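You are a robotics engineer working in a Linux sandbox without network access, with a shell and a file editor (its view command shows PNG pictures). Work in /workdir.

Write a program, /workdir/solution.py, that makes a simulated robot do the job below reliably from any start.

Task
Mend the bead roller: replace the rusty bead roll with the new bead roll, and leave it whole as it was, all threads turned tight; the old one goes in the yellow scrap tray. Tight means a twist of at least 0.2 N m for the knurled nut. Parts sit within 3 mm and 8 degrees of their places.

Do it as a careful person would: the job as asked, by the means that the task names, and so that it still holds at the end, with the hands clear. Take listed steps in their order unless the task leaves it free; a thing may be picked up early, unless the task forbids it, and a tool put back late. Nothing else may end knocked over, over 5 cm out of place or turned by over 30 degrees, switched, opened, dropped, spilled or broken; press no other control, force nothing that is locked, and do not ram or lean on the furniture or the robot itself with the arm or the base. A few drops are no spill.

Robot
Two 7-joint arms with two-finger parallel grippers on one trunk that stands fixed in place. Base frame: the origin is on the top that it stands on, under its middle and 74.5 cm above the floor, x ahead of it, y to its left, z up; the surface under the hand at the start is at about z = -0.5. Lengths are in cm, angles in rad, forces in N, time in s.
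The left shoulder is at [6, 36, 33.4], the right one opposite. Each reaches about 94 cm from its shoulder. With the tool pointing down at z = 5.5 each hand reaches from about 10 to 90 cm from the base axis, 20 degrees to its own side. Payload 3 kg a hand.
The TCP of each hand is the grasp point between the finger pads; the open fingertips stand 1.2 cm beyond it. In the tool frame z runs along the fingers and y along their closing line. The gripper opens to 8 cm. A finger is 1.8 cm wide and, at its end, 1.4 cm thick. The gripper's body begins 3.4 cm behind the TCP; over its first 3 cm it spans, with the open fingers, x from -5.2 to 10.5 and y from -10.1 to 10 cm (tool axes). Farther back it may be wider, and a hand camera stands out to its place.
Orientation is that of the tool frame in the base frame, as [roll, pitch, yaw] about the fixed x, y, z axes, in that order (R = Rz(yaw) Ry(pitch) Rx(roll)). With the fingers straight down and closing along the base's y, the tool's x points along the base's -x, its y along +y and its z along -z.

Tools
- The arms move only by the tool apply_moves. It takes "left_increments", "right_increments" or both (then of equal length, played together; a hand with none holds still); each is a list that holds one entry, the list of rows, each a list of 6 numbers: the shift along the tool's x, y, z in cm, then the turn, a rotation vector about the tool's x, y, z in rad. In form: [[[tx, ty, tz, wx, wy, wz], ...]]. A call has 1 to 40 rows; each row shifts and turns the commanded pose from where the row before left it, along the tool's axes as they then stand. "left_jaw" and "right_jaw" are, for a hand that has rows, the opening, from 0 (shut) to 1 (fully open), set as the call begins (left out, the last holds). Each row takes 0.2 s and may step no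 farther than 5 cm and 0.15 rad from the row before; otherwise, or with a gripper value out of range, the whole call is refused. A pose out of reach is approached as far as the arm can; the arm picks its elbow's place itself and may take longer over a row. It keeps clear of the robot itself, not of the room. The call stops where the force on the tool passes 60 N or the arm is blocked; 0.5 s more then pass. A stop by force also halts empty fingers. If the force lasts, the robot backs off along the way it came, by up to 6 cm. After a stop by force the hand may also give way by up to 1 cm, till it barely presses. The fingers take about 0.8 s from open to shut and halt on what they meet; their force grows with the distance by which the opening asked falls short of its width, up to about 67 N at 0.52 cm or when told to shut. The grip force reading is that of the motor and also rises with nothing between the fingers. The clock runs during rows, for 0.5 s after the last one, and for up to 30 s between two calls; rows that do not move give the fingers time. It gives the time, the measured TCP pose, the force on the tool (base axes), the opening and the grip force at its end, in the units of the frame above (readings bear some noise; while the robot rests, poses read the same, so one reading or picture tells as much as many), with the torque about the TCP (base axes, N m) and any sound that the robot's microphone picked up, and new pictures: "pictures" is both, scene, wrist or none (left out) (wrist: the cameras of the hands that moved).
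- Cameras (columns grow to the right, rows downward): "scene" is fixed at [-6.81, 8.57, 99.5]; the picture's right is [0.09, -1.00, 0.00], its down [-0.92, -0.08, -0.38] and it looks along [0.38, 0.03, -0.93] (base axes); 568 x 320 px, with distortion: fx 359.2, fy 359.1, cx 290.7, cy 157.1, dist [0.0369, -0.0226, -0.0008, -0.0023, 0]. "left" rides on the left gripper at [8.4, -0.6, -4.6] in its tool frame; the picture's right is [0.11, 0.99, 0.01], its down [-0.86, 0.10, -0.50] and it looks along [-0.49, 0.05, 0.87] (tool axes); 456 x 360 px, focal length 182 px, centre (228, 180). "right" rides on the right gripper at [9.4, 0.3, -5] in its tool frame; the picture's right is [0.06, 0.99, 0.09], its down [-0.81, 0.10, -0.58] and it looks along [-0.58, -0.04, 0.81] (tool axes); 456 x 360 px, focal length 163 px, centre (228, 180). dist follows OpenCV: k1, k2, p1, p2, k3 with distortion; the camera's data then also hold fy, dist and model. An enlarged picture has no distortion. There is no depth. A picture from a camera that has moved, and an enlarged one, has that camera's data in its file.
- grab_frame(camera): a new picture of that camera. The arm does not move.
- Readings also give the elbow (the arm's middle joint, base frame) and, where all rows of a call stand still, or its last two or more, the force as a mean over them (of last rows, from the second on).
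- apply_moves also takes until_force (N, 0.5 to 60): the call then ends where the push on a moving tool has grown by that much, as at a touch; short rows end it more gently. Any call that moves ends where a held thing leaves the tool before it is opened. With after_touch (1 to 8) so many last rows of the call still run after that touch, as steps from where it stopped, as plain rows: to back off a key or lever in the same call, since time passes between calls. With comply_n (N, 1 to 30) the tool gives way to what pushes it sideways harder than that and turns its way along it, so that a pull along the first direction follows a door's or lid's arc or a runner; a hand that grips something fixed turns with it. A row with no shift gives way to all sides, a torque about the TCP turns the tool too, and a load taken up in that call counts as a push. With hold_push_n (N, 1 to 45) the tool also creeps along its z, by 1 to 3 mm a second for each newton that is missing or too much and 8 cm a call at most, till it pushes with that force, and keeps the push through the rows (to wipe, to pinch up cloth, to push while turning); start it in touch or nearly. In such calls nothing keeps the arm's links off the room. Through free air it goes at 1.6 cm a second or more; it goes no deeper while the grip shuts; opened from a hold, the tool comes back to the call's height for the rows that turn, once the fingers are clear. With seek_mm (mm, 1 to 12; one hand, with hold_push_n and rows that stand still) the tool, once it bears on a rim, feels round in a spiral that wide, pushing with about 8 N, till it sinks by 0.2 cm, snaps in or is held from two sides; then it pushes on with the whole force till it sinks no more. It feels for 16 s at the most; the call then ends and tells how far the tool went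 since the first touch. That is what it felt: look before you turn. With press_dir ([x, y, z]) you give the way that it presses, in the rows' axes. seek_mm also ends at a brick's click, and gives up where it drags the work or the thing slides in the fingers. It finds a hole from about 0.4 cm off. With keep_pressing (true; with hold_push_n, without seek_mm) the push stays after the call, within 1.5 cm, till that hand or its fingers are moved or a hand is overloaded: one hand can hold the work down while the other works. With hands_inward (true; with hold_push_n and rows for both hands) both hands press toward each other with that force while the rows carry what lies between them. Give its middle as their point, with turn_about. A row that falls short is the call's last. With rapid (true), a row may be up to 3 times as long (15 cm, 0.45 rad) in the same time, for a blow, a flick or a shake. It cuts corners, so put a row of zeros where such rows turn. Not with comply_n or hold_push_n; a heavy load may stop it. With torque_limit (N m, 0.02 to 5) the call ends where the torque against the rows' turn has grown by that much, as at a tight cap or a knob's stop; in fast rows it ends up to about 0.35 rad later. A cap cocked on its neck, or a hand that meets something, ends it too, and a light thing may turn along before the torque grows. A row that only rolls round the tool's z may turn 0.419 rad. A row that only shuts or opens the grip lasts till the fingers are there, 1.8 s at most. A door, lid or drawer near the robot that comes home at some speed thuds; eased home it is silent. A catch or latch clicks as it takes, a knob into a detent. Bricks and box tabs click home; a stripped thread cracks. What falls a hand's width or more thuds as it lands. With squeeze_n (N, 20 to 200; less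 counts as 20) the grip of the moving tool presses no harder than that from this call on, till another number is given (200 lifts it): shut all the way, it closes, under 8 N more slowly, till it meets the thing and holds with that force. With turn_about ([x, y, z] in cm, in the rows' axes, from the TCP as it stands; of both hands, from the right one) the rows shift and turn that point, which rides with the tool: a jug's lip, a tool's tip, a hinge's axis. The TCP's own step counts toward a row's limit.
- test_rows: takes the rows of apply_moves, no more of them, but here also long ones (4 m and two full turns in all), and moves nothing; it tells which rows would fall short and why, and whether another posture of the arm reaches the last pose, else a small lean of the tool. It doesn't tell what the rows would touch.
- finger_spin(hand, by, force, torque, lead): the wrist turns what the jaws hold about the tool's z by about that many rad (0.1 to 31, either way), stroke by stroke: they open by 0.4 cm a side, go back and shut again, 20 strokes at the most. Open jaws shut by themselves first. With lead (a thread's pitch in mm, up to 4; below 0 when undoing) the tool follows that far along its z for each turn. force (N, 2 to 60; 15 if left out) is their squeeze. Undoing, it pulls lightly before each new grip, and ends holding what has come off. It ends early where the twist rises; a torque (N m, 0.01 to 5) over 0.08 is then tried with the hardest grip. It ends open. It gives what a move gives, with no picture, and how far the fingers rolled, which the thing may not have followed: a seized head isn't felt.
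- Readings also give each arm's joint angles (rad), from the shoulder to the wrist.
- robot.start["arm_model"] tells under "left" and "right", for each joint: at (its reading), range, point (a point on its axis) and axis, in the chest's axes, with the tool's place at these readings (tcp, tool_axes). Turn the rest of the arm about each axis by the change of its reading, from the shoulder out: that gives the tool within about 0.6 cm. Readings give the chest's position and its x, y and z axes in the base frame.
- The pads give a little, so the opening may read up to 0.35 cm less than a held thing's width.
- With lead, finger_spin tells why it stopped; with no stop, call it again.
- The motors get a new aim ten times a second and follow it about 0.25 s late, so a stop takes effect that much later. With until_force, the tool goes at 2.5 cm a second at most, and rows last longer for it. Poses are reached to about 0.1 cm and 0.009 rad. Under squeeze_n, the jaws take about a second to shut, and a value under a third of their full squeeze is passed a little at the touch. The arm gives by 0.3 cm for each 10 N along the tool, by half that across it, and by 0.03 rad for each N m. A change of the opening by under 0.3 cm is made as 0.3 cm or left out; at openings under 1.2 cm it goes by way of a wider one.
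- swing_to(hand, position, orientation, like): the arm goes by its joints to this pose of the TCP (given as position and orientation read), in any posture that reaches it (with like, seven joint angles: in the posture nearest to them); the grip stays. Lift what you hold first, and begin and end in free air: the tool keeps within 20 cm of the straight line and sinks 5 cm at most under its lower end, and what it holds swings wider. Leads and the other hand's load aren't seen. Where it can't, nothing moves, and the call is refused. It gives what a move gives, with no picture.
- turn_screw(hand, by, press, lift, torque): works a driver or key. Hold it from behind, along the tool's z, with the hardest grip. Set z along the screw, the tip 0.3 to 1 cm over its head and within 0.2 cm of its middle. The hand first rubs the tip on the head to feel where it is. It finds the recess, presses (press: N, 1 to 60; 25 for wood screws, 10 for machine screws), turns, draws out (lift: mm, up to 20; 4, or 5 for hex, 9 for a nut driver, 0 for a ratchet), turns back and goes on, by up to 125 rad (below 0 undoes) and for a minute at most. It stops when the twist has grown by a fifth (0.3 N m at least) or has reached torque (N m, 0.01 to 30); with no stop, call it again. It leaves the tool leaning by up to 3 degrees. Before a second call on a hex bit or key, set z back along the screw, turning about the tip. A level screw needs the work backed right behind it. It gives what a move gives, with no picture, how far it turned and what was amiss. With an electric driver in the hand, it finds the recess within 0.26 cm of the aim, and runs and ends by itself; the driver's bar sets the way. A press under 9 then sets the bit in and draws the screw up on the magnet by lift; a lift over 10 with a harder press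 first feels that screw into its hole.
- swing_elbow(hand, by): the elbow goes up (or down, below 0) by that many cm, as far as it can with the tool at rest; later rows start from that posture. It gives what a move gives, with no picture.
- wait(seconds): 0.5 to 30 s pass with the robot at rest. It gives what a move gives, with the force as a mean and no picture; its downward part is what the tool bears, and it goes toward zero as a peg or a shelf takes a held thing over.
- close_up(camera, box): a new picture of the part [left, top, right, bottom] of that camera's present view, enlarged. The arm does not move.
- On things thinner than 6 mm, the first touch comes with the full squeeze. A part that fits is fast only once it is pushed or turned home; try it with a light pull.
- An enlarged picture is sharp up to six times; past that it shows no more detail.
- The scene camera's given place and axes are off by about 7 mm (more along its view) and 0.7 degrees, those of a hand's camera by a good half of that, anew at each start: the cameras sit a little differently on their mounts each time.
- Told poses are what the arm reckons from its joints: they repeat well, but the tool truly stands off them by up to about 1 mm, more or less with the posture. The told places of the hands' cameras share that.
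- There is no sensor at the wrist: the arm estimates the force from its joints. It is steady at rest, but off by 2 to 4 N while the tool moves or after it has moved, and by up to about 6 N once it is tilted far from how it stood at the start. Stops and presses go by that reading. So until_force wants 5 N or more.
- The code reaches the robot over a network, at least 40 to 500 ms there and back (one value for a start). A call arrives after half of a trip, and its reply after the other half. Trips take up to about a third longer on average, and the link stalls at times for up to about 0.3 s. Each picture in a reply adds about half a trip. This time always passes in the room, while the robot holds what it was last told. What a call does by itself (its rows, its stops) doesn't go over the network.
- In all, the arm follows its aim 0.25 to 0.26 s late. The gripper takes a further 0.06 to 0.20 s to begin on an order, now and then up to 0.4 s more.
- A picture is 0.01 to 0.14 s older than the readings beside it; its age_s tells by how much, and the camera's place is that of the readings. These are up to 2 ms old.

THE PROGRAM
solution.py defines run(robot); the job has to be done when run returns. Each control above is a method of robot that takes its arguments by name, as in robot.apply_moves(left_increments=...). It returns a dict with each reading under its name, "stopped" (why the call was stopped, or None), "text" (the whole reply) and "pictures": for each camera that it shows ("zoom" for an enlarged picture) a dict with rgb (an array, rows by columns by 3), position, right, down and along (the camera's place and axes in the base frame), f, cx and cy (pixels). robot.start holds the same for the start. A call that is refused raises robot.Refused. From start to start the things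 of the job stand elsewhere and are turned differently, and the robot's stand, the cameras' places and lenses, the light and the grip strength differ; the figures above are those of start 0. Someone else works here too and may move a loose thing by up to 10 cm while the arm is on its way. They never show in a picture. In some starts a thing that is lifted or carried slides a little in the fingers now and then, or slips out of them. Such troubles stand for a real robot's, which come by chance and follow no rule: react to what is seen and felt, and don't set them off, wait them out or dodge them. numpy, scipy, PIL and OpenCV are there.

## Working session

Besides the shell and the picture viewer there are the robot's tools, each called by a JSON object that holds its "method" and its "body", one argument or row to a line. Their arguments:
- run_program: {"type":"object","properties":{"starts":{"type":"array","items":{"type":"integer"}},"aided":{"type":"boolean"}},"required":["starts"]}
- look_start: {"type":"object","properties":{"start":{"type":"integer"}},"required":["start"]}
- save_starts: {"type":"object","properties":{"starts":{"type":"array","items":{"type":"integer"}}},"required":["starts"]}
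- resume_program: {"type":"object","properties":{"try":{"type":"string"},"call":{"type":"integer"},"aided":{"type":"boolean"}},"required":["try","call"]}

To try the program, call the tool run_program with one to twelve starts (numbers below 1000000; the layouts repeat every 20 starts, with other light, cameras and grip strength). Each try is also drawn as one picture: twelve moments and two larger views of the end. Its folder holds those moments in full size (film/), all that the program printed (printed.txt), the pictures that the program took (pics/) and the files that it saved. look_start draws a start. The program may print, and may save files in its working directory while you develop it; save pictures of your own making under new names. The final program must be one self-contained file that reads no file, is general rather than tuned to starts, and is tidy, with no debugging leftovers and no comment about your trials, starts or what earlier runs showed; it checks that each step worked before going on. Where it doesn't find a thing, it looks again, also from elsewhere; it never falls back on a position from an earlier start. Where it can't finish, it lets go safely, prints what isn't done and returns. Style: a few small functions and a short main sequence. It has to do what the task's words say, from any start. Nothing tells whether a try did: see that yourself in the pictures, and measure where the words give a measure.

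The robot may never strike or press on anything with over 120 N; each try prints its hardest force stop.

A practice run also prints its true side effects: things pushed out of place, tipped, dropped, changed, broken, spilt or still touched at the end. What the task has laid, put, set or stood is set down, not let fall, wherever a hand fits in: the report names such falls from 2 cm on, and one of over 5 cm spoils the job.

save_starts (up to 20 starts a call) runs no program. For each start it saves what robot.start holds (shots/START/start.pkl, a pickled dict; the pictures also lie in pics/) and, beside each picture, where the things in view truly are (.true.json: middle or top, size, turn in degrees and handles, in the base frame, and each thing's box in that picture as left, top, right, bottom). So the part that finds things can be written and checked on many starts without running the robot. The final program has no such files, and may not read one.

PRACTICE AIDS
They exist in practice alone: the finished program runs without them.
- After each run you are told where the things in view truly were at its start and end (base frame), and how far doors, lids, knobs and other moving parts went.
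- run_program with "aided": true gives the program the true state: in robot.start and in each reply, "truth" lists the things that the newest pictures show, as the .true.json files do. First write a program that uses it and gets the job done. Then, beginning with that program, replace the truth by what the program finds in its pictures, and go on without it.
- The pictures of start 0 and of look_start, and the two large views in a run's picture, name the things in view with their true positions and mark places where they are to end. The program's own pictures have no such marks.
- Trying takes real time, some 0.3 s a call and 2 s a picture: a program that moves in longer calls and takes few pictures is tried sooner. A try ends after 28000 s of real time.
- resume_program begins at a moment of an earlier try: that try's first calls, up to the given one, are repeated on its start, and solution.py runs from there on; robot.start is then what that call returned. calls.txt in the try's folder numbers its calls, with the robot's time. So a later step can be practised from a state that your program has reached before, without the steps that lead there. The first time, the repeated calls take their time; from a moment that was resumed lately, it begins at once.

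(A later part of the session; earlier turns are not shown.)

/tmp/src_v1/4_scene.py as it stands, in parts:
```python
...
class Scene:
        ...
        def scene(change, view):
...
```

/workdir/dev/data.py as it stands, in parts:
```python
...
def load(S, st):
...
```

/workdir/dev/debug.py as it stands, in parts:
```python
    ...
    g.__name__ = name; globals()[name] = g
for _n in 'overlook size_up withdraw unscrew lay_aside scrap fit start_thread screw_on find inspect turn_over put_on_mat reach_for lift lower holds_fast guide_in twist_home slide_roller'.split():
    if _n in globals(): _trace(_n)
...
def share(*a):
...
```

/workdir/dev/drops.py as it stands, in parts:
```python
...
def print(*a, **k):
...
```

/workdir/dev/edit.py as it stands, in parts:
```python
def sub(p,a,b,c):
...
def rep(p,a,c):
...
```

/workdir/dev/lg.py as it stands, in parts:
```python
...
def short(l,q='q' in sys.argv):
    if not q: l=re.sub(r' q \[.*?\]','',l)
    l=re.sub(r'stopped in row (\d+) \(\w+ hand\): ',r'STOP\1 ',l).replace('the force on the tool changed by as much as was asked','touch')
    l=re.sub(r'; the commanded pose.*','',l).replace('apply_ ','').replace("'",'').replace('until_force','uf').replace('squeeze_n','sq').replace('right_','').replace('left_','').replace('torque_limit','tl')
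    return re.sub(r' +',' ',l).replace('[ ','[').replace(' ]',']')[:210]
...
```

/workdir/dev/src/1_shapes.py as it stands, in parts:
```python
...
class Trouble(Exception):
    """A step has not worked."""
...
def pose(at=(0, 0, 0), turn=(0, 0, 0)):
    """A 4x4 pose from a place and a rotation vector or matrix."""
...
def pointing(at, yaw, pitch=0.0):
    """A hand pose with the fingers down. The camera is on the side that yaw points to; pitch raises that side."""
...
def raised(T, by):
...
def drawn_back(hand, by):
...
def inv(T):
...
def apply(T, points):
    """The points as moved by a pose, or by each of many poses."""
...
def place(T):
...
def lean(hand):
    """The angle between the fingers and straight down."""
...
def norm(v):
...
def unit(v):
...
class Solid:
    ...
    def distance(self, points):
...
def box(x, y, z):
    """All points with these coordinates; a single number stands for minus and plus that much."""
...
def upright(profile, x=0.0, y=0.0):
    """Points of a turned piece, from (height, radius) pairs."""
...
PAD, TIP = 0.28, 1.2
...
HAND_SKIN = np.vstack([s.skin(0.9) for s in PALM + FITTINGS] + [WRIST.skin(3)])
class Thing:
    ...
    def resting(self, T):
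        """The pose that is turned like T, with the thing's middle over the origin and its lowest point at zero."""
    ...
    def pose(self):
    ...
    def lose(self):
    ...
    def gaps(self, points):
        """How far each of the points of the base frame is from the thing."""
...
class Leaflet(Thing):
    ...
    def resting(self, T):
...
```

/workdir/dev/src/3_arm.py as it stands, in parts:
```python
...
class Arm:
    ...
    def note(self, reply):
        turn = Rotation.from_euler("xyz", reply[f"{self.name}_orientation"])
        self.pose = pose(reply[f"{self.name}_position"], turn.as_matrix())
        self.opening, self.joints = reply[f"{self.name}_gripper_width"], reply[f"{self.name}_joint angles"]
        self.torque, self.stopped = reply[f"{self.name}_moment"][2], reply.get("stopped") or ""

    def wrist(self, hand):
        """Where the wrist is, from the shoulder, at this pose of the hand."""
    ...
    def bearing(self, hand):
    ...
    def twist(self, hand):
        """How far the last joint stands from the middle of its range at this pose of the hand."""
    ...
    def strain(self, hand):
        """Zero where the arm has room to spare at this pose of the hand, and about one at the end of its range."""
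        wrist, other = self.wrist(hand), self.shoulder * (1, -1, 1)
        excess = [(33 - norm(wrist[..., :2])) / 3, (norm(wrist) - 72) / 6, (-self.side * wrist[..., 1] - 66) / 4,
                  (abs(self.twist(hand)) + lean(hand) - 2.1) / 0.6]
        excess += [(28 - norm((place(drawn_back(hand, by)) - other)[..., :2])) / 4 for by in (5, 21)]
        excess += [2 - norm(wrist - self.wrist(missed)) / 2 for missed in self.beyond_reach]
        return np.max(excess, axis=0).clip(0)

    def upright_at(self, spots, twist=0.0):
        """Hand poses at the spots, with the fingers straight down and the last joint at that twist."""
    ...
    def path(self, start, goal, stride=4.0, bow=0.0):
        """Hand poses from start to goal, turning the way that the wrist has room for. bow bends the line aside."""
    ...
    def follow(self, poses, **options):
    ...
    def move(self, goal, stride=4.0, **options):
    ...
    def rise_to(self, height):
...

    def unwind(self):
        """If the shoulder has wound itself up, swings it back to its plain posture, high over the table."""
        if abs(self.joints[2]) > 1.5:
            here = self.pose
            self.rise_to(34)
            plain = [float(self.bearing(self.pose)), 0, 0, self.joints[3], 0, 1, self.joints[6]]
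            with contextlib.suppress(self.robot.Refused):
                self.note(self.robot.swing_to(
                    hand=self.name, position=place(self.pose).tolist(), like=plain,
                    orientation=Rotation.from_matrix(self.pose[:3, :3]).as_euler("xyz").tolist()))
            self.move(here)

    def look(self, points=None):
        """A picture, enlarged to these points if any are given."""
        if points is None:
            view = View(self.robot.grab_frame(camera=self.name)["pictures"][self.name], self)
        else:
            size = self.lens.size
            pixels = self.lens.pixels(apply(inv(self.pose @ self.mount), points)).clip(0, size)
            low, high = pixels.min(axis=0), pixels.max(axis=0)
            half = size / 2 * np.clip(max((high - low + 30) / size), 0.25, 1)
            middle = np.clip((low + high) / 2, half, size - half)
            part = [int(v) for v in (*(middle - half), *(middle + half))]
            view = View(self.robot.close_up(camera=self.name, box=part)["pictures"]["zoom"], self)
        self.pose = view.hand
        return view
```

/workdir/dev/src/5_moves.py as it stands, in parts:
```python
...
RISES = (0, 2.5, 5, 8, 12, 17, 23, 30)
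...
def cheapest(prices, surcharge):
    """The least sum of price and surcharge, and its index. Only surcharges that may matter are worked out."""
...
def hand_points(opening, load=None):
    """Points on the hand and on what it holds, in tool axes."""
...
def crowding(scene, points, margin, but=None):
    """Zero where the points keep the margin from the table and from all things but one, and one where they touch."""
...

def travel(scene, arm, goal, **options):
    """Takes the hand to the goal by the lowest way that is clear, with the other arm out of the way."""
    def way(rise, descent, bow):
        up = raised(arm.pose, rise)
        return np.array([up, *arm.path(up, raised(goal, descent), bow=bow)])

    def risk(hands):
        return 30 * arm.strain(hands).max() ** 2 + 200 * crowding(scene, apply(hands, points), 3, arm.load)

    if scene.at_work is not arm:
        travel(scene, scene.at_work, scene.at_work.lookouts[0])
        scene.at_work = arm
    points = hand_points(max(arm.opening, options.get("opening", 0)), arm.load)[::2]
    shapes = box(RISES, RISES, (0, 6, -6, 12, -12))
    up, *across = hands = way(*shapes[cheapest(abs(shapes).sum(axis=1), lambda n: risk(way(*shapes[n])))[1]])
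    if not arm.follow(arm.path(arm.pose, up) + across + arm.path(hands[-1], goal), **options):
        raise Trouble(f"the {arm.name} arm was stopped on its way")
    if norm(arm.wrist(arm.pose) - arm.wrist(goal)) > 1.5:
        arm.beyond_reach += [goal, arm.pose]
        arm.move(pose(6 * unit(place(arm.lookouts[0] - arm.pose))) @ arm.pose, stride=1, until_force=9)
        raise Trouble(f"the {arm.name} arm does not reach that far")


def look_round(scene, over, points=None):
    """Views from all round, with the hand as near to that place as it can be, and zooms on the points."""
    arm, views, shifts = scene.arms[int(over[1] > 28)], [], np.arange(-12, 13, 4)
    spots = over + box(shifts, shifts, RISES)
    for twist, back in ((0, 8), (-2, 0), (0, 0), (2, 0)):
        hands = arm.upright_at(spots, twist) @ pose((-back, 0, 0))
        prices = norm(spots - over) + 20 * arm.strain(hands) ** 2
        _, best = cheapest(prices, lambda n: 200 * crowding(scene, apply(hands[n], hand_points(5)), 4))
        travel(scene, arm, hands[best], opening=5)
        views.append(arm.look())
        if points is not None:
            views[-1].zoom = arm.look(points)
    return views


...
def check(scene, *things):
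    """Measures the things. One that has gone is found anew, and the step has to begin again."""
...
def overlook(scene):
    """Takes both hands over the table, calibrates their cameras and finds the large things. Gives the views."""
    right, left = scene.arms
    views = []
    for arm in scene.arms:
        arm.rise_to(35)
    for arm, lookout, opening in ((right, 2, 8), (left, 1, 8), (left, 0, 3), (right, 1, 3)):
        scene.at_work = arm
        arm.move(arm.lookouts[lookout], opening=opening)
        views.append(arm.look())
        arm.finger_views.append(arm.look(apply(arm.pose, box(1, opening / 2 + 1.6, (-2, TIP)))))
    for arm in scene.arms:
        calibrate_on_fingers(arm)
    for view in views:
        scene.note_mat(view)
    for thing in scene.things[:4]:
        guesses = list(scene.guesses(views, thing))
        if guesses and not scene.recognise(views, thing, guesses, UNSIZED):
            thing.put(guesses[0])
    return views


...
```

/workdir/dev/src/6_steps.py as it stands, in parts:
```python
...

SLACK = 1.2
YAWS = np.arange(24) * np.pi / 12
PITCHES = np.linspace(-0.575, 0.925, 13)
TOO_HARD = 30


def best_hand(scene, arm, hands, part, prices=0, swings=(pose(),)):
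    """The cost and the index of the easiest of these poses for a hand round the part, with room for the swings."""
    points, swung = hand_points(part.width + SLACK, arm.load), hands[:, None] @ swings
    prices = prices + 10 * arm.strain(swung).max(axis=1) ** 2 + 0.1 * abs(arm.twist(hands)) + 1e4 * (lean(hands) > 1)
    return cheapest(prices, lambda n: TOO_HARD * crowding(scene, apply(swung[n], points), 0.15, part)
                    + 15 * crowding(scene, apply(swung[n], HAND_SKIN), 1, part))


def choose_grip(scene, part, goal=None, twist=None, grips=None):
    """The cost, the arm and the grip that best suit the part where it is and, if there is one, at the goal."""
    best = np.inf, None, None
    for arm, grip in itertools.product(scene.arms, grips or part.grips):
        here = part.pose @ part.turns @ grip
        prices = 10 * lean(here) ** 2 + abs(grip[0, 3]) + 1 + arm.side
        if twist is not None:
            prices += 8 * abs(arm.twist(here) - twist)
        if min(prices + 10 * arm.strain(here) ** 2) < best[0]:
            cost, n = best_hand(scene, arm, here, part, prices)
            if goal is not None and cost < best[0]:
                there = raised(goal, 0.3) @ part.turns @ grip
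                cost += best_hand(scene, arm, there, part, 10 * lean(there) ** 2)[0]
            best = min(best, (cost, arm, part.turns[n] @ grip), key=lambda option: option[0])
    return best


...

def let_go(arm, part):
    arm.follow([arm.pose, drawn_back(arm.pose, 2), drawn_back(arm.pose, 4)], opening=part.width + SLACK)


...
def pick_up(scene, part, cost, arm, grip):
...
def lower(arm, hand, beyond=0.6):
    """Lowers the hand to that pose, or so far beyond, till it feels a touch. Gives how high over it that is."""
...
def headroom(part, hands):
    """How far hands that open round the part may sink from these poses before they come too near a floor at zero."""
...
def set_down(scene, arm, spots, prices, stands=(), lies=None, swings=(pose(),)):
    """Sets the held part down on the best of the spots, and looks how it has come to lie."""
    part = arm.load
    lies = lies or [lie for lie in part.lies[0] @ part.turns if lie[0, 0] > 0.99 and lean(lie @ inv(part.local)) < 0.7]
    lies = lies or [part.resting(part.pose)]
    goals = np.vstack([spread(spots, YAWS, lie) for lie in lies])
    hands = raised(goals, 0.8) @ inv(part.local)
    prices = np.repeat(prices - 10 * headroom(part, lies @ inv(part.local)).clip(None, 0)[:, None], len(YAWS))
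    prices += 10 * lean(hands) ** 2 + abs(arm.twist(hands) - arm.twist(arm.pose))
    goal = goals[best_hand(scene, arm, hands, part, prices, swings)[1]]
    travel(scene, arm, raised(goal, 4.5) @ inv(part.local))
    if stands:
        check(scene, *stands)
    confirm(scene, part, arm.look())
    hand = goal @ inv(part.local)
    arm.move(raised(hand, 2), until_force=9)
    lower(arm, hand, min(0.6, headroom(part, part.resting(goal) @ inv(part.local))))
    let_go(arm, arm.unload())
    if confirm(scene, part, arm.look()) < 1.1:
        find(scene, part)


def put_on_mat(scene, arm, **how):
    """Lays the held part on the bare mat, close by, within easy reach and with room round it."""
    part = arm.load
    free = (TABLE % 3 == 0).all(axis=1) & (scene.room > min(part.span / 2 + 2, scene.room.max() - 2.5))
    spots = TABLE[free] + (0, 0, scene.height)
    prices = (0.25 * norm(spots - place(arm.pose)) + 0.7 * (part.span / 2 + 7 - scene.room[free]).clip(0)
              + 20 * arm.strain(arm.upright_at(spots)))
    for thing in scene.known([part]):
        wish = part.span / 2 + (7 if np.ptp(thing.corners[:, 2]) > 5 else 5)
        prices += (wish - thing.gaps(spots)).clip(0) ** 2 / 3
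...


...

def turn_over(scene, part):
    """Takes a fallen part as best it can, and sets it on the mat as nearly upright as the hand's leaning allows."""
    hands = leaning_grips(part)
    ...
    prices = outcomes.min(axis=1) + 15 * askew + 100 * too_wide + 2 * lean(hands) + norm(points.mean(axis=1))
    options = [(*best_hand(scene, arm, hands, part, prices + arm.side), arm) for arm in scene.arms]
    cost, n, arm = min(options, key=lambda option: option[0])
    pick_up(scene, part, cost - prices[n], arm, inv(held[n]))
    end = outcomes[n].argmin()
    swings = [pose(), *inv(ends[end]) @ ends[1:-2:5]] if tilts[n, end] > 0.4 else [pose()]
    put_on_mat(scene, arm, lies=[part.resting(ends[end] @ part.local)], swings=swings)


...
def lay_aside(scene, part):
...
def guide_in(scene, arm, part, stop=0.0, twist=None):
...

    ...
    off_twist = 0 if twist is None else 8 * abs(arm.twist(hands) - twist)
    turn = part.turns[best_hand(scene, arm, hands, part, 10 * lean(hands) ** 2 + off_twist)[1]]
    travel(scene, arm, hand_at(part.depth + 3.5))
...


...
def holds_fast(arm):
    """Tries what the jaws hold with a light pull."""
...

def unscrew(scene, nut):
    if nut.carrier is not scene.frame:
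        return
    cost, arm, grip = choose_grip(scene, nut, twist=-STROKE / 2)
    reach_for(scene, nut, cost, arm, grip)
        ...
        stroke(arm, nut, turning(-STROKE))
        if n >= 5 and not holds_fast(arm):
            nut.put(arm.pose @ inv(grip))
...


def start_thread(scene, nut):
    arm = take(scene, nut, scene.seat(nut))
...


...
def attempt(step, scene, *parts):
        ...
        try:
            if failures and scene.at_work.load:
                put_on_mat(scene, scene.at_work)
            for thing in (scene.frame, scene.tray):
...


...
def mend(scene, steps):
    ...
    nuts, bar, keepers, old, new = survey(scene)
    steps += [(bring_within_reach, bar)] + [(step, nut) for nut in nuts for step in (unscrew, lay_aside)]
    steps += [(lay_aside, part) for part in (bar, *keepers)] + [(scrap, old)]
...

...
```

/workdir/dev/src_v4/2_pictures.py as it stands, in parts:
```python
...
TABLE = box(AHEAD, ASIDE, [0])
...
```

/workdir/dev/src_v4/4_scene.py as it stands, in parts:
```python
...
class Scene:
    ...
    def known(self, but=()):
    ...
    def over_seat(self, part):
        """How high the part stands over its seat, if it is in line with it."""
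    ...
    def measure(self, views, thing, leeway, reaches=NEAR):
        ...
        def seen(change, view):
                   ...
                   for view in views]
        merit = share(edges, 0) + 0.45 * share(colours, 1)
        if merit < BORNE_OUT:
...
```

```bash
cd /workdir && grep -B1 -h "TROUBLE.*slipped" runs/0[12]*_start*/log.txt runs/03[0-5]_start*/log.txt | grep -v "^--" | sed 's/ q \[.*\]//; s/  */ /g' | paste - - | sed 's/stopped in row/STOP/; s/(right hand)://; s/!! TROUBLE the//; s/ slipped.*//; s/F \[[^]]*\]//; s/the commanded.*\t/\t/' | cut -c1-190; python3 - <<'E'
import pickle,numpy as np
np.set_printoptions(precision=2,suppress=True)
k,kw,r=pickle.load(open('/workdir/runs/035_start74/replies.pkl','rb'))
m=r['arm_model']['right']
print(np.array(m['range']).T)
E
```

```text
 309.6 159 . apply_ l 13 [33.3 7. 15.45]  Mz 0.05 w 0.59 STOP 4 (left hand): the held thing left the tool; 	 309.6 159  rusty roll
 394.3 202 . apply_ r 21 [ 56.11 -17.28 27.93]  Mz 0.11 w 0.93 STOP 7  the held thing left the tool; 	 394.3 202  keeper
 107.2 48 . apply_ r 9 [38.98 23.96 12.32]  Mz 0.08 w 0.0 STOP 7  the held thing left the tool; 	 107.2 48  knurled nut
 409.1 223 . apply_ r 4 {'until_force': 15} [ 59.95 -22.27 3.05]  Mz -0.02 w 0.0 STOP 4  the held thing left the tool; 	 409.1 223  bridge bar
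 430.0 234 . apply_ r 30 [24.64 7.58 14.51]  Mz 0.07 w 0.0 STOP 29  the held thing left the tool; 	 430.0 234  bridge bar
 262.1 126 . apply_ r 25 [36.51 6.25 21.3 ]  Mz -0.08 w 1.17 STOP 3  the held thing left the tool; 	 262.1 126  keeper
 455.1 267 . apply_ r 3 [ 60.34 -35.91 6.1 ]  Mz 0.02 w 0.0 	 455.1 267  keeper
 226.9 112 . apply_ r 1 {'until_force': 9} [ 42.03 -33.03 4.34]  Mz 0.13 w 0.0 STOP 1  the held thing left the tool; 	 226.9 112  bridge bar
 290.7 160 . apply_ r 7 [32.96 29.96 6.94]  Mz -0.09 w 0.36 STOP 7  the held thing left the tool; 	 290.7 160  keeper
 123.7 60 . apply_ r 1 {'until_force': 9} [18.01 -2.96 3.34]  Mz 0.12 w 1.23 STOP 1  the held thing left the tool; 	 123.7 60  knurled nut
 367.8 202 . apply_ l 6 {'until_force': 15} [37.74 50.27 4.71]  Mz -0.05 w 0.0 STOP 6 (left hand): the held thing left the tool; 	 367.8 202  new roll
 224.0 102 . apply_ r 16 [ 57. -23.96 12.24]  Mz -0.03 w 0.0 STOP 15  the held thing left the tool; 	 224.0 102  bridge bar
 574.4 285 . apply_ r 11 [27.74 -6.53 11.5 ]  Mz -0.12 w 0.0 STOP 6  the held thing left the tool; 	 574.4 285  keeper
 520.6 297 . apply_ r 12 {'until_force': 6} [30.06 21. 2.3 ]  Mz -0.06 w 0.81 STOP 5  the held thing left the tool; 	 520.6 297  knurled nut
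 347.7 151 . apply_ r 7 [32.95 11.28 14.99]  Mz -0.1 w 1.24 STOP 4  the held thing left the tool; 	 347.7 151  keeper
 418.3 184 . apply_ l 16 [53.78 47.37 11.43]  Mz 0.07 w 0.86 STOP 14 (left hand): the held thing left the tool; 	 418.3 184  new roll
 484.6 213 . apply_ l 33 [47.89 36.68 16.89]  Mz 0.07 w 0.82 STOP 6 (left hand): the held thing left the tool; 	 484.6 213  new roll
 437.9 219 . apply_ l 19 [45.99 43.32 26.64]  Mz -0.03 w 0.83 STOP 7 (left hand): the held thing left the tool; 	 437.9 219  new roll
 916.0 435 . apply_ r 3 {'until_force': 15} [36.1 -2.98 3.54]  Mz -0.09 w 1.51 STOP 3  the held thing left the tool; 	 916.0 435  keeper
 146.7 64 . apply_ r 8 [29.93 9.17 13.86]  Mz -0.05 w 0.92 STOP 4  the held thing left the tool; 	 146.7 64  knurled nut
3152.1 1666 . apply_ r 9 [25.43 15.06 11.8 ]  Mz 0.0 w 0.0 STOP 1  the held thing left the tool; 	3152.1 1666  keeper
 409.1 175 . apply_ r 10 [28.37 18.77 16.7 ]  Mz -0.12 w 0.72 STOP 5  the held thing left the tool; 	 409.1 175  keeper
 677.9 392 . apply_ r 16 [37.61 23.32 11.12]  Mz -0.07 w 1.09 STOP 4  the held thing left the tool; 	 677.9 392  knurled nut
 406.0 239 . apply_ r 16 [35.92 1.43 16.69]  Mz 0.25 w 0.0 STOP 16  the held thing left the tool; 	 406.0 239  bridge bar
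 395.2 196 . apply_ l 6 {'until_force': 15} [40.78 50.29 4.59]  Mz -0.13 w 1.37 STOP 6 (left hand): the held thing left the tool; 	 395.2 196  new roll
 138.2 65 . apply_ r 4 [31.78 15.06 14.01]  Mz 0.09 w 0.7 STOP 1  the held thing left the tool; 	 138.2 65  knurled nut
1090.5 542 . apply_ l 10 [26.14 12.25 12.27]  Mz 0.1 w 1.04 STOP 4 (left hand): the held thing left the tool; 	1090.5 542  keeper
[[-2.86 -1.73 -2.86  0.1  -2.86 -0.58 -3.65]
 [ 2.86  1.73  2.86  3.04  2.86  3.12  2.08]]
```

```bash
cd /workdir && cat dev/state.py dev/dry.py; cat /tmp/t3.py
```

```text
"""scene after the survey of a run, with a kinematic robot; helpers to pose parts by hand"""
import sys; sys.path.insert(0,'/workdir/dev')
import dry, numpy as np, time
def start(run,out='off'):
    S,scene,parts,kin=dry.setup(run,out)
    def pick(scene,part,cost,arm,grip):
        h=part.pose@grip; print(' pick %.1f'%cost,arm.name,'pitch %.2f'%np.arcsin(h[2,0]),'yaw %.0f'%np.degrees(S.heading(h)),'clear %.2f'%scene.clearance(S.apply(h,S.hand_points(part.width+S.SLACK)),[part]),'strain %.1f'%arm.strain(h),end='')
        return pick0(scene,part,cost,arm,grip)
    pick0=S.pick_up; S.pick_up=pick
    def go(part,xy,turn,yaw=0,z=None):
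        part.put(S.level((*xy,scene.height if z is None else z),yaw)@part.resting(S.pose(turn=turn))); t=time.process_time(); print(part.name,xy,np.round(turn,1),end='')
        try: S.turn_over(scene,part); print(' -> tilt %.0f'%np.degrees(S.tilt(part.pose)),'gap %.2f'%(S.apply(part.pose,part.points)[:,2].min()-scene.height),S.place(part.pose)[:2].round(),'%.0fs'%(time.process_time()-t))
        except S.Trouble as e: print(' ',e)
        part.put(None)
    lower=S.lower.__closure__[0].cell_contents; S.lower=lambda arm,hand,beyond=0: lower(arm,hand,min(0,beyond))
    return S,scene,parts,go
"""dry.py OUT RUN...: survey from the tape, then a purely kinematic robot (no vision) to smoke-test the planning"""
import sys; sys.path.insert(0,'/workdir/dev')
import offline, numpy as np, re, types
from scipy.spatial.transform import Rotation
class Kin:
    class Refused(Exception): pass
    def __init__(s,S,scene):
        s.S=S; s.scene=scene; s.start={}; s.T={a.name:a.pose.copy() for a in scene.arms}; s.w={a.name:a.opening for a in scene.arms}; s.t=0; s.worst=[]
    def apply_moves(s,**kw):
        S=s.S; h='left' if 'left_increments' in kw else 'right'; arm=s.scene.arms[h=='left']; stopped=None
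        if h+'_jaw' in kw: s.w[h]=8*kw[h+'_jaw'] or 2.8
        for r in kw[h+'_increments'][0]:
            assert all(isinstance(v,(int,float)) for v in r), r
            assert S.norm(r[:3])<=5 and (S.norm(r[3:])<=0.15 or S.norm(r[3:5])==0 and abs(r[5])<=.4191), r
            s.T[h]=s.T[h]@S.pose(r[:3],r[3:]); s.t+=.2
            if 'until_force' not in kw and S.norm(r[:3])>2.1:
                s.worst.append((round(float(s.scene.clearance(S.apply(s.T[h],S.hand_points(s.w[h],arm.load)),[arm.load])),2),round(float(arm.strain(s.T[h])),2),S._D['calls']))
        out=dict(clock=s.t,stopped=stopped,text='')
        for n,T in s.T.items(): out.update({n+'_position':T[:3,3].copy(),n+'_orientation':Rotation.from_matrix(T[:3,:3]).as_euler('xyz'),n+'_gripper_width':s.w[n],n+'_joint angles':[0]*7,n+'_ft_force':[0]*3,n+'_moment':[0]*3})
        return out
def setup(run,out):
    S=offline.module(out=out); tape=offline.Tape(run); scene=S.Scene(S._Robot(tape)); travel=S.travel
    def taped(scene,arm,goal,**k):
        while tape.recs[tape.n+1][0]=='apply_moves': arm.play([S.STILL])
    S.travel=taped; parts=S.survey(scene); S.travel=travel
    lower=S.lower; S.lower=lambda arm,hand,beyond=0: lower(arm,hand,0)
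    kin=Kin(S,scene)
    for a in scene.arms: a.robot=S._Robot(kin)
    S.Arm.look=lambda self,points=None: types.SimpleNamespace(arm=self)
    S.Scene.measure=lambda *a,**k: 1.3
    S.holds_fast=lambda arm: bool(arm.load) or arm.pose[2,3]>(scene.seat(parts[0][0])@parts[0][0].grips[0])[2,3]+.7
    S.twist_home=lambda *a: True
    S.survey=lambda scene: parts
    return S,scene,parts,kin
if __name__=='__main__':
    for run in sys.argv[2:]:
        try: S,scene,parts,kin=setup(run,sys.argv[1])
        except offline.End as e: print(run,e); continue
        spots=[]; f=S.put_on_mat
        def p(scene,arm,**k):
            part=arm.load; f(scene,arm,**k); spots.append('%s%s'%(part.name[:3],S.place(part.pose)[:2].round().astype(int)))
        S.put_on_mat=p
        S.mend(scene,[]); S.withdraw(scene)
        g=re.findall(r'grip (\S+) (\w).*\n.*reach_for',open('log.txt').read())
        print(run,' '.join(a+b for a,b in g),'|',*spots,'| clear',min(kin.worst),'strain',max(kin.worst,key=lambda w:w[1]))
import sys; sys.path.insert(0,'/workdir/dev')
from state import *
S,scene,(nuts,bar,keepers,old,new),go=start('034_start63')
go(nuts[0],(36,3),(0,np.pi,0)); go(nuts[0],(36,3),(0,np.pi/2,0),.4); go(keepers[0],(36,3),(0,np.pi,0),1); go(keepers[0],(36,3),(np.pi/2,0,0),1)
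go(nuts[0],(45.3,8.6),(0,np.pi,0)); go(nuts[0],(45.8,8.6),(0,np.pi/2,0),.2)
keepers[1].put(S.level((36,5.9,scene.height),.78))
for yaw in (-2.3,.7,1.3): go(keepers[0],(45.6,8.6),(2.3,0,0),yaw)
go(new,(50,-25),(0,.15,0),1); go(bar,(50,-25),(np.pi/2,0,0),1)
```

```bash
cd /workdir && cat > /tmp/k.py <<'E'
import pickle,glob,numpy as np,re,collections
from scipy.spatial.transform import Rotation as R
np.set_printoptions(precision=2,suppress=True,linewidth=200)
D=[];seen=set()
for p in sorted(glob.glob('runs/03[345]_start*/replies.pkl')):
    f=open(p,'rb'); n=-1; bad=0
    try:
        while 1:
            k,kw,r=pickle.load(f); n+=1
            if k=='start': sh={h:np.add(r['arm_model'][h]['point'][0],r['chest position']) for h in('left','right')}
            if k!='apply_moves' or 'refused' in r: continue
            h='left' if 'left_increments' in kw else 'right'
            M=R.from_euler('xyz',r[h+'_orientation']).as_matrix(); w=np.array(r[h+'_position'])-21*M[:,2]-sh[h]
            rr=np.hypot(*w[:2]); u=M[:2,2]@w[:2]/rr; s=(w[0]*M[1,2]-w[1]*M[0,2])/rr
            m=re.search(r'out of reach.*?\(row \d+: (.*?);',r['text'])
            if r['stopped'] and r['stopped'][-60:] not in seen and len(seen)<3: seen.add(r['stopped'][-60:]); print(r['stopped'])
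            if m and not bad: print(p[5:16],n,h,np.array(r[h+'_position']),'r %.0f u %.2f s %.2f'%(rr,u,s),np.array(r[h+'_joint angles']),m.group(1)[:38])
            bad=8 if m else max(0,bad-1)
            if not bad: D.append((rr,w[2],u,s,*r[h+'_joint angles'],r[h+'_elbow'][2],p[7]=='5'))
    except EOFError: pass
D=np.array(D); np.save('/tmp/D.npy',D)
up=np.hypot(D[:,2],D[:,3])<.05; A=np.c_[np.ones(len(D)),D[:,:2]]
c=np.linalg.lstsq(A[up],D[up,9],rcond=None)[0]; print(c*[1,100,100],(A[up]@c-D[up,9]).std())
for b in (0,1):
    E=D[D[:,-1]==b]; print('elbow z',np.percentile(E[:,-2],[0,.1,1,10,50]),'q6',np.percentile(E[:,9],[0,.1,1,10]),'|q5|',np.percentile(abs(E[:,8]),[90,99,99.9,100]),'|q3|',np.percentile(abs(E[:,6]),[90,99,99.9,100]))
E
python3 /tmp/k.py
```

```text
stopped in row 11 (right hand): the force on the tool changed by as much as was asked; the commanded pose now lies on the row's line, as far along as the tool got
stopped in row 6 (right hand): the held thing left the tool; the commanded pose is now the measured one
stopped in row 7 (right hand): the torque grew by the amount asked; the commanded pose is now the measured one
034_start61 1203 right [32.37  0.22 11.34] r 49 u -0.23 s -0.44 [ 2.86 -1.58 -1.57  2.32 -1.7   2.09 -0.25] joint 1 at its end (1 is at the should
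035_start72 1364 right [22.33  7.9  27.25] r 47 u -0.00 s -0.01 [ 2.85  0.97 -1.81  2.33  0.96  1.32 -1.48] the arm would meet the robot's body
035_start74 274 right [12.08  8.88  5.16] r 38 u 0.36 s 0.05 [ 2.1   0.45 -0.46  2.43  1.99  0.15 -3.64] the arm would meet the robot's body
035_start77 378 right [26.34  1.39 18.56] r 42 u 0.01 s -0.02 [-0.64  0.83  1.68  2.55 -1.05  1.04 -1.39] the arm would meet the other arm
035_start80 88 right [29.83 -9.04 10.46] r 31 u 0.24 s -0.16 [-0.87  0.35  1.49  2.81 -1.59  0.41  1.74] the arm would meet the robot's body
035_start82 688 right [ 44.45 -21.71  21.43] r 33 u 0.24 s -0.75 [ 1.89  0.45 -0.98  2.56  1.94 -0.57 -3.66] joint 6, 7 at its end (1 is at the sho
[0.05 1.14 2.77] 0.14850604403249462
elbow z [36.92 40.65 45.6  53.4  60.42] q6 [-0.45 -0.26  0.05  0.33] |q5| [0.84 1.4  2.3  2.42] |q3| [1.01 1.9  2.47 2.75]
elbow z [32.9  35.4  41.89 51.09 61.2 ] q6 [-0.44 -0.35 -0.06  0.43] |q5| [1.06 1.59 2.38 2.53] |q3| [1.62 2.25 2.48 2.51]
```

```bash
cd /workdir && cp -r dev/src dev/src_v5 && python3 - <<'E'
import numpy as np
np.set_printoptions(precision=2,suppress=True,linewidth=200)
D=np.load('/tmp/D.npy'); v=D[:,2]+D[:,3]**2; lean=np.hypot(D[:,2],D[:,3])
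for a,b in ((-1,-.3),(-.3,-.05),(.05,.15),(.15,.3),(.3,.4),(.4,.55),(.55,2)):
    E=D[(v>a)&(v<=b)&(D[:,1]<5)]
    if len(E): print(a,b,len(E),'q6 min/10%',np.percentile(E[:,9],[0,10]),'|q5| 90/max',np.percentile(abs(E[:,8]),[90,100]),'elbow',np.percentile(E[:,-2],[0,10,50]),'q7',np.percentile(E[:,10],[0,100]))
E
cat dev/edit.py; ls runs | grep -E "^03[345]_" | tr '\n' ' '
```

```text
-1 -0.3 383 q6 min/10% [0.4  0.56] |q5| 90/max [0.69 1.  ] elbow [39.2  50.49 58.81] q7 [-1.64  0.9 ]
-0.3 -0.05 407 q6 min/10% [0.1  0.29] |q5| 90/max [0.7  1.32] elbow [35.69 53.2  60.99] q7 [-3.37  1.5 ]
0.05 0.15 149 q6 min/10% [-0.22  0.  ] |q5| 90/max [1.17 1.68] elbow [43.3  54.19 59.32] q7 [-2.56  1.8 ]
0.15 0.3 118 q6 min/10% [-0.2  -0.09] |q5| 90/max [1.48 2.41] elbow [34.71 48.03 58.61] q7 [-3.65  2.08]
0.3 0.4 80 q6 min/10% [-0.45 -0.27] |q5| 90/max [2.25 2.42] elbow [32.9  53.32 58.39] q7 [-3.49  1.9 ]
0.4 0.55 42 q6 min/10% [-0.2  -0.17] |q5| 90/max [2.37 2.53] elbow [47.6  51.2  54.91] q7 [-2.61  2.08]
0.55 2 25 q6 min/10% [-0.44 -0.39] |q5| 90/max [2.05 2.1 ] elbow [44.11 45.95 52.41] q7 [-2.47 -0.38]
def sub(p,a,b,c):
    p='/workdir/dev/src/'+p; s=open(p).read(); i=s.index(a); j=s.index(b,i) if b else len(s); open(p,'w').write(s[:i]+c+s[j:])
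def rep(p,a,c):
    p='/workdir/dev/src/'+p; s=open(p).read(); assert s.count(a)==1,(a,s.count(a)); open(p,'w').write(s.replace(a,c))
033_start40 033_start41 033_start43 033_start47 033_start52 033_start53 033_start54 033_start55 033_start56 033_start57 033_start58 033_start59 034_start60 034_start61 034_start62 034_start63 034_start64 034_start65 034_start66 034_start67 034_start68 034_start69 034_start70 034_start71 035_start72 035_start73 035_start74 035_start75 035_start76 035_start77 035_start78 035_start79 035_start80 035_start81 035_start82 035_start83 
```

```bash
cd /workdir && python3 - <<'E'
import sys; sys.path.insert(0,'/workdir/dev')
from edit import *
rep('3_arm.py','''        self.torque, self.stopped = reply[f"{self.name}_moment"][2], reply.get("stopped") or ""
''','''        self.torque, self.stopped = reply[f"{self.name}_moment"][2], reply.get("stopped") or ""
        self.wound_up = abs(self.joints[2]) > 1.5 or reply[f"{self.name}_elbow"][2] < 46
''')
sub('3_arm.py','''        wrist, other = self.wrist(hand)''','''        excess += [2 - norm''','''        wrist, slant = self.wrist(hand), hand[..., :2, 2]
        outward = np.sum(slant * unit(wrist[..., :2]), axis=-1)
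        excess = [(33 - norm(wrist[..., :2])) / 3, (norm(wrist) - 72) / 6, (-self.side * wrist[..., 1] - 66) / 4,
                  (abs(self.twist(hand)) + lean(hand) - 2.1) / 0.6,
                  (outward + norm(slant) ** 2 - outward ** 2 - 0.1) / 0.3]
        for foot, room in ((self.shoulder * (1, -1, 1), 28), (np.zeros(3), 17)):
            excess += [(room - norm((place(drawn_back(hand, by)) - foot)[..., :2])) / 4 for by in (5, 21)]
''')
sub('3_arm.py','''    def unwind(self):''','''    def look(''','''    def unwind(self):
        """Swings the shoulder and the elbow back to their plain posture, high over the table."""
        self.rise_to(34)
        plain = [float(self.bearing(self.pose)), 0, 0, self.joints[3], 0, 1, self.joints[6]]
        if self.pose[2, 3] > 20:
            with contextlib.suppress(self.robot.Refused):
                self.note(self.robot.swing_to(
                    hand=self.name, position=[*self.pose[:2, 3].tolist(), 34], like=plain,
                    orientation=Rotation.from_matrix(self.pose[:3, :3]).as_euler("xyz").tolist()))

''')
rep('4_scene.py','share(edges, 0) +','share(edges, 0.35) +')
sub('5_moves.py','def travel(','def look_round','''def clear_way(scene, arm, goal, points):
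    """Hand poses along the lowest way to the goal on which these points of the hand keep clear of things."""
    def way(rise, descent, bow):
        up = raised(arm.pose, rise)
        return np.array([up, *arm.path(up, raised(goal, descent), bow=bow)])

    def risk(hands):
        return 30 * arm.strain(hands).max() ** 2 + 200 * crowding(scene, apply(hands, points), 3, arm.load)

    shapes = box(RISES, RISES, (0, 6, -6, 12, -12))
    up, *across = hands = way(*shapes[cheapest(abs(shapes).sum(axis=1), lambda n: risk(way(*shapes[n])))[1]])
    return arm.path(arm.pose, up) + across + arm.path(hands[-1], goal)


def travel(scene, arm, goal, **options):
    """Takes the hand to the goal, with the other arm out of the way and, unless it carries a part, in plain posture."""
    if scene.at_work is not arm:
        travel(scene, scene.at_work, scene.at_work.lookouts[0])
        scene.at_work = arm
    points = hand_points(max(arm.opening, options.get("opening", 0)), arm.load)[::2]
    if crowding(scene, apply(goal, points), 0.5, arm.load):
        options["until_force"] = 15
    if arm.follow(clear_way(scene, arm, goal, points), **options) and arm.wound_up and not arm.load:
        arm.unwind()
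        arm.follow(clear_way(scene, arm, goal, points), **options)
    if arm.stopped or norm(arm.wrist(arm.pose) - arm.wrist(goal)) > 1.5:
        arm.beyond_reach += [goal, arm.pose]
        arm.move(pose(6 * unit(place(arm.lookouts[0] - arm.pose))) @ arm.pose, stride=1, until_force=9)
        arm.unwind()
        raise Trouble(f"the {arm.name} arm has not got all the way")


''')
sub('6_steps.py','SLACK = 1.2','def choose_grip','''SLACK = 1.2
YAWS = np.arange(24) * np.pi / 12
PITCHES = np.linspace(-0.575, 0.925, 13)
APPROACH = [pose((0, 0, -by)) for by in (0, 3.5, 7)]
TOO_HARD = 30


def best_way(scene, arm, ways, part, prices, shut=False):
    """The cost and the index of the easiest way for a hand at the part. A way is the poses that need room."""
    points, hands = hand_points(0 if shut else part.width + SLACK, arm.load), ways[:, 0]
    prices = prices + 10 * arm.strain(ways).max(axis=1) ** 2 + 0.1 * abs(arm.twist(hands)) + 1e4 * (lean(hands) > 1)
    return cheapest(prices, lambda n: TOO_HARD * crowding(scene, apply(ways[n], points), 0.15, part)
                    + 15 * crowding(scene, apply(ways[n], HAND_SKIN), 1, part))


def best_arm(scene, ways, part, prices, shut=False):
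    """The cost and the index of the easiest of the ways for either arm, and that arm."""
    options = [(*best_way(scene, arm, ways, part, prices + arm.side, shut), arm) for arm in scene.arms]
    return min(options, key=lambda option: option[0])


''')
rep('6_steps.py','best_hand(scene, arm, here, part, prices)','best_way(scene, arm, here[:, None] @ APPROACH, part, prices)')
rep('6_steps.py','best_hand(scene, arm, there, part, 10','best_way(scene, arm, there[:, None] @ APPROACH, part, 10')
rep('6_steps.py','best_hand(scene, arm, hands, part, prices, swings)','best_way(scene, arm, hands[:, None] @ swings, part, prices)')
rep('6_steps.py','best_hand(scene, arm, hands, part, 10 * lean(hands) ** 2 + off_twist)','best_way(scene, arm, hands[:, None], part, 10 * lean(hands) ** 2 + off_twist)')
rep('6_steps.py','''        let_go(arm, part)
        raise Trouble(f"the fingers missed''','''        let_go(arm, part)
        part.lose()
        raise Trouble(f"the fingers missed''')
rep('6_steps.py','''    lower(arm, hand, min(0.6, headroom(part, part.resting(goal) @ inv(part.local))))
''','''    if lower(arm, hand, min(0.6, headroom(part, part.resting(goal) @ inv(part.local)))) > 1.5:
        arm.beyond_reach.append(hand)
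        raise Trouble(f"the {part.name} cannot be set down there")
''')
sub('6_steps.py','def put_on_mat','def turn_over','''def cramp(scene, part, spots):
    """For each of the spots, how far the room round it falls short of what a hand needs at the part."""
    return sum((part.span / 2 + (7 if np.ptp(thing.corners[:, 2]) > 5 else 5) - thing.gaps(spots)).clip(0) ** 2 / 3
               for thing in scene.known([part]))


def put_on_mat(scene, arm, **how):
    """Lays the held part on the bare mat, close by, within easy reach and with room round it."""
    part = arm.load
    free = (TABLE % 3 == 0).all(axis=1) & (scene.room > min(part.span / 2 + 2, scene.room.max() - 2.5))
    spots = TABLE[free] + (0, 0, scene.height)
    prices = (0.25 * norm(spots - place(arm.pose)) + 0.7 * (part.span / 2 + 7 - scene.room[free]).clip(0)
              + 20 * arm.strain(arm.upright_at(spots)) + cramp(scene, part, spots))
    set_down(scene, arm, spots, prices, **how)


# ---------------------------------------------------------------- parts that have fallen

def sections(part):
    """The middle and the points of a small part, or of each of a few cuts across a long one."""
    for along in box([0] if part.small else (0, -2, 2, -5, 5), [0], [0]):
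        yield apply(part.pose, part.middle + along), apply(part.pose, part.points * (part.small, 1, 1) + along)


def leaning_grips(part):
    """Hand poses at each of the PITCHES that close across the part, however it lies."""
    axes = np.vstack([(part.pose @ turn)[:3, :3].T for turn in part.turns]) if part.small else [
        unit(np.cross(part.pose[:3, 0], (0, 0, 1)))]
    yaws = {round(np.arctan2(y, x) + side * np.pi / 2, 2) for x, y, z in axes if abs(z) < 0.6 for side in (-1, 1)}
    yaws.update(YAWS if part.small else ())
    hands = []
    for middle, section in sections(part):
        for yaw, pitch, gap in itertools.product(yaws, PITCHES, (0.25, 0.75)[:1 + (np.ptp(section[:, 2]) > 1.7)]):
            height = section[:, 2].min() + gap + (TIP - PAD) * np.cos(pitch) + 0.85 * abs(np.sin(pitch))
            hands.append(drawn_back(pointing((*middle[:2], height), yaw, pitch), PAD))
    return np.array(hands)


def way_out(scene, part):
    """The shifts, from none on, along the clear straight way that leaves the part with the most room."""
    body, middle = apply(raised(part.pose, 0.3), part.skin), apply(part.pose, part.middle)
    shifts = upright([(0, far) for far in (4, 7, 10)])
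    ways = np.array([[pose(t * shift) for t in np.linspace(0, 1, 5)] for shift in shifts])
    prices = cramp(scene, part, middle + shifts) + 10 * (scene.table.distance(middle + shifts) + 6).clip(0)
    return ways[cheapest(prices + 0.2 * norm(shifts),
                         lambda n: TOO_HARD * crowding(scene, apply(ways[n, 1:], body), 0.2, part))[1]]


def drag_out(scene, part):
    """Slides a part that no hand can take into the open, with the shut fingers behind it or else bearing on it."""
    way, tips = way_out(scene, part), []
    ahead = unit(place(way[-1]))
    for middle, section in sections(part):
        tips += [middle - ahead * (2 + max((middle - section) @ ahead)), (*middle[:2], section[:, 2].max() - 0.4)]
    hands = np.array([pointing(tip, yaw, pitch) @ pose((0.85 * np.sign(pitch), 0, -TIP))
                      for tip in tips for yaw in YAWS for pitch in (0, 0.25, 0.5)])
    prices = np.repeat([n + 5 * (n % 2) for n in range(len(tips))], 3 * len(YAWS)) + 10 * lean(hands) ** 2
    cost, n, arm = best_arm(scene, way @ hands[:, None], part, prices, shut=True)
    if cost > 2 * TOO_HARD:
        part.lose()
        raise Trouble(f"no hand can get at the {part.name}")
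    travel(scene, arm, raised(hands[n], 7), opening=0)
    check(scene, part)
    arm.move(raised(hands[n], 1.2), stride=0.4, until_force=9)
    arm.move(hands[n], stride=0.08, until_force=6)
    start = raised(arm.pose, -0.35) if arm.stopped else arm.pose
    arm.follow([start, *arm.path(start, way[-1] @ start, stride=0.4)], until_force=25)
    arm.move(raised(arm.pose, 4), stride=1)
    part.lose()


''')
rep('6_steps.py','''    options = [(*best_hand(scene, arm, hands, part, prices + arm.side), arm) for arm in scene.arms]
    cost, n, arm = min(options, key=lambda option: option[0])
    pick_up(scene, part, cost - prices[n], arm, inv(held[n]))
    end = outcomes[n].argmin()
''','''    cost, n, arm = best_arm(scene, hands[:, None] @ APPROACH, part, prices)
    end = outcomes[n].argmin()
    if cost - outcomes[n, end] > TOO_HARD:
        return drag_out(scene, part)
    pick_up(scene, part, cost - prices[n], arm, inv(held[n]))
''')
rep('6_steps.py','''def unscrew(scene, nut):
    if nut.carrier is not scene.frame:
        return
''','''def unscrew(scene, nut):
''')
rep('6_steps.py','if n >= 5 and not holds_fast(arm):','if (n >= 5 or scene.over_seat(nut) > nut.depth) and not holds_fast(arm):')
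rep('6_steps.py','''def start_thread(''','''def take_off(scene, nut):
    if nut.carrier is scene.frame:
        unscrew(scene, nut)
    lay_aside(scene, nut)


def start_thread(''')
rep('6_steps.py','[(step, nut) for nut in nuts for step in (unscrew, lay_aside)]','[(take_off, nut) for nut in nuts]')
E
sed -i 's/twist_home slide_roller/twist_home slide_roller drag_out/' dev/debug.py
sed -i "s/n+'_joint angles':\[0\]\*7,/n+'_joint angles':[0]*7,n+'_elbow':[0,0,60],/" dev/dry.py
awk 'length>120' dev/src/*.py; cat dev/reach.py | head -20; (time python3 dev/dry.py off 034_start60 034_start61 034_start62 034_start63 034_start64 034_start65 034_start66 034_start67 034_start68 034_start69 > /tmp/d1.txt 2>&1 &  python3 dev/dry.py off2 034_start70 034_start71 035_start72 035_start73 035_start74 035_start75 035_start76 035_start77 035_start78 035_start79 > /tmp/d2.txt 2>&1; wait); cat /tmp/d1.txt /tmp/d2.txt | sed 's/  */ /g'
```

```text
"""reach.py RUN...: what bring_within_reach decides"""
import sys; sys.path.insert(0,'/workdir/dev')
import dry, offline, numpy as np
for run in sys.argv[1:]:
    try: S,scene,parts,kin=dry.setup(run,'off')
    except offline.End as e: print(run,e); continue
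    fr=scene.frame
    nuts=S.apply(fr.pose,S.box(0.4*fr.span,[0],[11]))
    got=[]
    S.slide_roller=lambda scene,bar,goal: got.append(goal)
    S.bring_within_reach(scene,parts[1])
    others=[t for t in scene.known([fr]) if t.carrier is not fr]
    print(run,'frame',S.place(fr.pose)[:2].round(1),'yaw %.0f'%np.degrees(S.heading(fr.pose)),'nuts',nuts[:,:2].round(0).tolist(),'dL',S.norm(nuts[:,:2]-(6,36)).round(1),'strain',[a.strain(a.upright_at(nuts)).round(1).tolist() for a in scene.arms],'shift',(S.place(got[0])-S.place(fr.pose))[:2].round(1) if got else None,{t.name[:6]:round(float(t.gaps(S.apply(fr.pose,fr.skin)).min()),1) for t in others})
Traceback (most recent call last):
 File "/workdir/dev/dry.py", line 43, in <module>
 S.mend(scene,[]); S.withdraw(scene)
 ~~~~~~^^^^^^^^^^
 File "/workdir/dev/src/6_steps.py", line 498, in mend
 attempt(steps[0][0], scene, steps[0][1])
 ~~~~~~~^^^^^^^^^^^^^^^^^^^^^^^^^^^^^^^^^
 File "/workdir/dev/src/6_steps.py", line 464, in attempt
 return step(scene, *parts)
 File "/workdir/dev/src/6_steps.py", line 358, in take_off
 unscrew(scene, nut)
 ~~~~~~~^^^^^^^^^^^^
 File "/workdir/dev/debug.py", line 45, in g
 r = f(*a, **k)
 File "/workdir/dev/src/6_steps.py", line 339, in unscrew
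 reach_for(scene, nut, cost, arm, grip)
 ~~~~~~~~~^^^^^^^^^^^^^^^^^^^^^^^^^^^^^
 File "/workdir/dev/debug.py", line 45, in g
 r = f(*a, **k)
 File "/workdir/dev/src/6_steps.py", line 50, in reach_for
 arm.unwind()
 ~~~~~~~~~~^^
 File "/workdir/dev/src/3_arm.py", line 101, in unwind
 self.note(self.robot.swing_to(
 ^^^^^^^^^^^^^^^^^^^
 File "/workdir/dev/debug.py", line 24, in __getattr__
 f = getattr(s.r, k)
AttributeError: 'Kin' object has no attribute 'swing_to'
Traceback (most recent call last):
 File "/workdir/dev/dry.py", line 43, in <module>
 S.mend(scene,[]); S.withdraw(scene)
 ~~~~~~^^^^^^^^^^
 File "/workdir/dev/src/6_steps.py", line 498, in mend
 attempt(steps[0][0], scene, steps[0][1])
 ~~~~~~~^^^^^^^^^^^^^^^^^^^^^^^^^^^^^^^^^
 File "/workdir/dev/src/6_steps.py", line 464, in attempt
 return step(scene, *parts)
 File "/workdir/dev/src/6_steps.py", line 358, in take_off
 unscrew(scene, nut)
 ~~~~~~~^^^^^^^^^^^^
 File "/workdir/dev/debug.py", line 45, in g
 r = f(*a, **k)
 File "/workdir/dev/src/6_steps.py", line 339, in unscrew
 reach_for(scene, nut, cost, arm, grip)
 ~~~~~~~~~^^^^^^^^^^^^^^^^^^^^^^^^^^^^^
 File "/workdir/dev/debug.py", line 45, in g
 r = f(*a, **k)
 File "/workdir/dev/src/6_steps.py", line 50, in reach_for
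 arm.unwind()
 ~~~~~~~~~~^^
 File "/workdir/dev/src/3_arm.py", line 101, in unwind
 self.note(self.robot.swing_to(
 ^^^^^^^^^^^^^^^^^^^
 File "/workdir/dev/debug.py", line 24, in __getattr__
 f = getattr(s.r, k)
AttributeError: 'Kin' object has no attribute 'swing_to'
real	0m16.689s
user	0m15.036s
sys	0m1.209s
```

```bash
cd /workdir && python3 - <<'E'
import sys; sys.path.insert(0,'/workdir/dev')
from edit import *
rep('6_steps.py','    arm.unwind()\n','')
rep('6_steps.py','''        try:
            if failures and''','''        for arm in scene.arms:
            del arm.beyond_reach[:1]
        try:
            if failures and''')
E
cat > dev/dryall.sh <<'E'
cd /workdir; (python3 dev/dry.py off 034_start60 034_start61 034_start62 034_start63 034_start64 034_start65 034_start66 034_start67 034_start68 034_start69 > /tmp/d1.txt 2>&1 &  python3 dev/dry.py off2 034_start70 034_start71 035_start72 035_start73 035_start74 035_start75 035_start76 035_start77 035_start78 035_start79 > /tmp/d2.txt 2>&1; wait); cat /tmp/d1.txt /tmp/d2.txt | sed 's/  */ /g' | tail -${1:-20}
E
time bash dev/dryall.sh
```

```text
Still running in the background as job /tmp/bash_jobs.1000/645a3dd3ab60 (pid 10353).
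```

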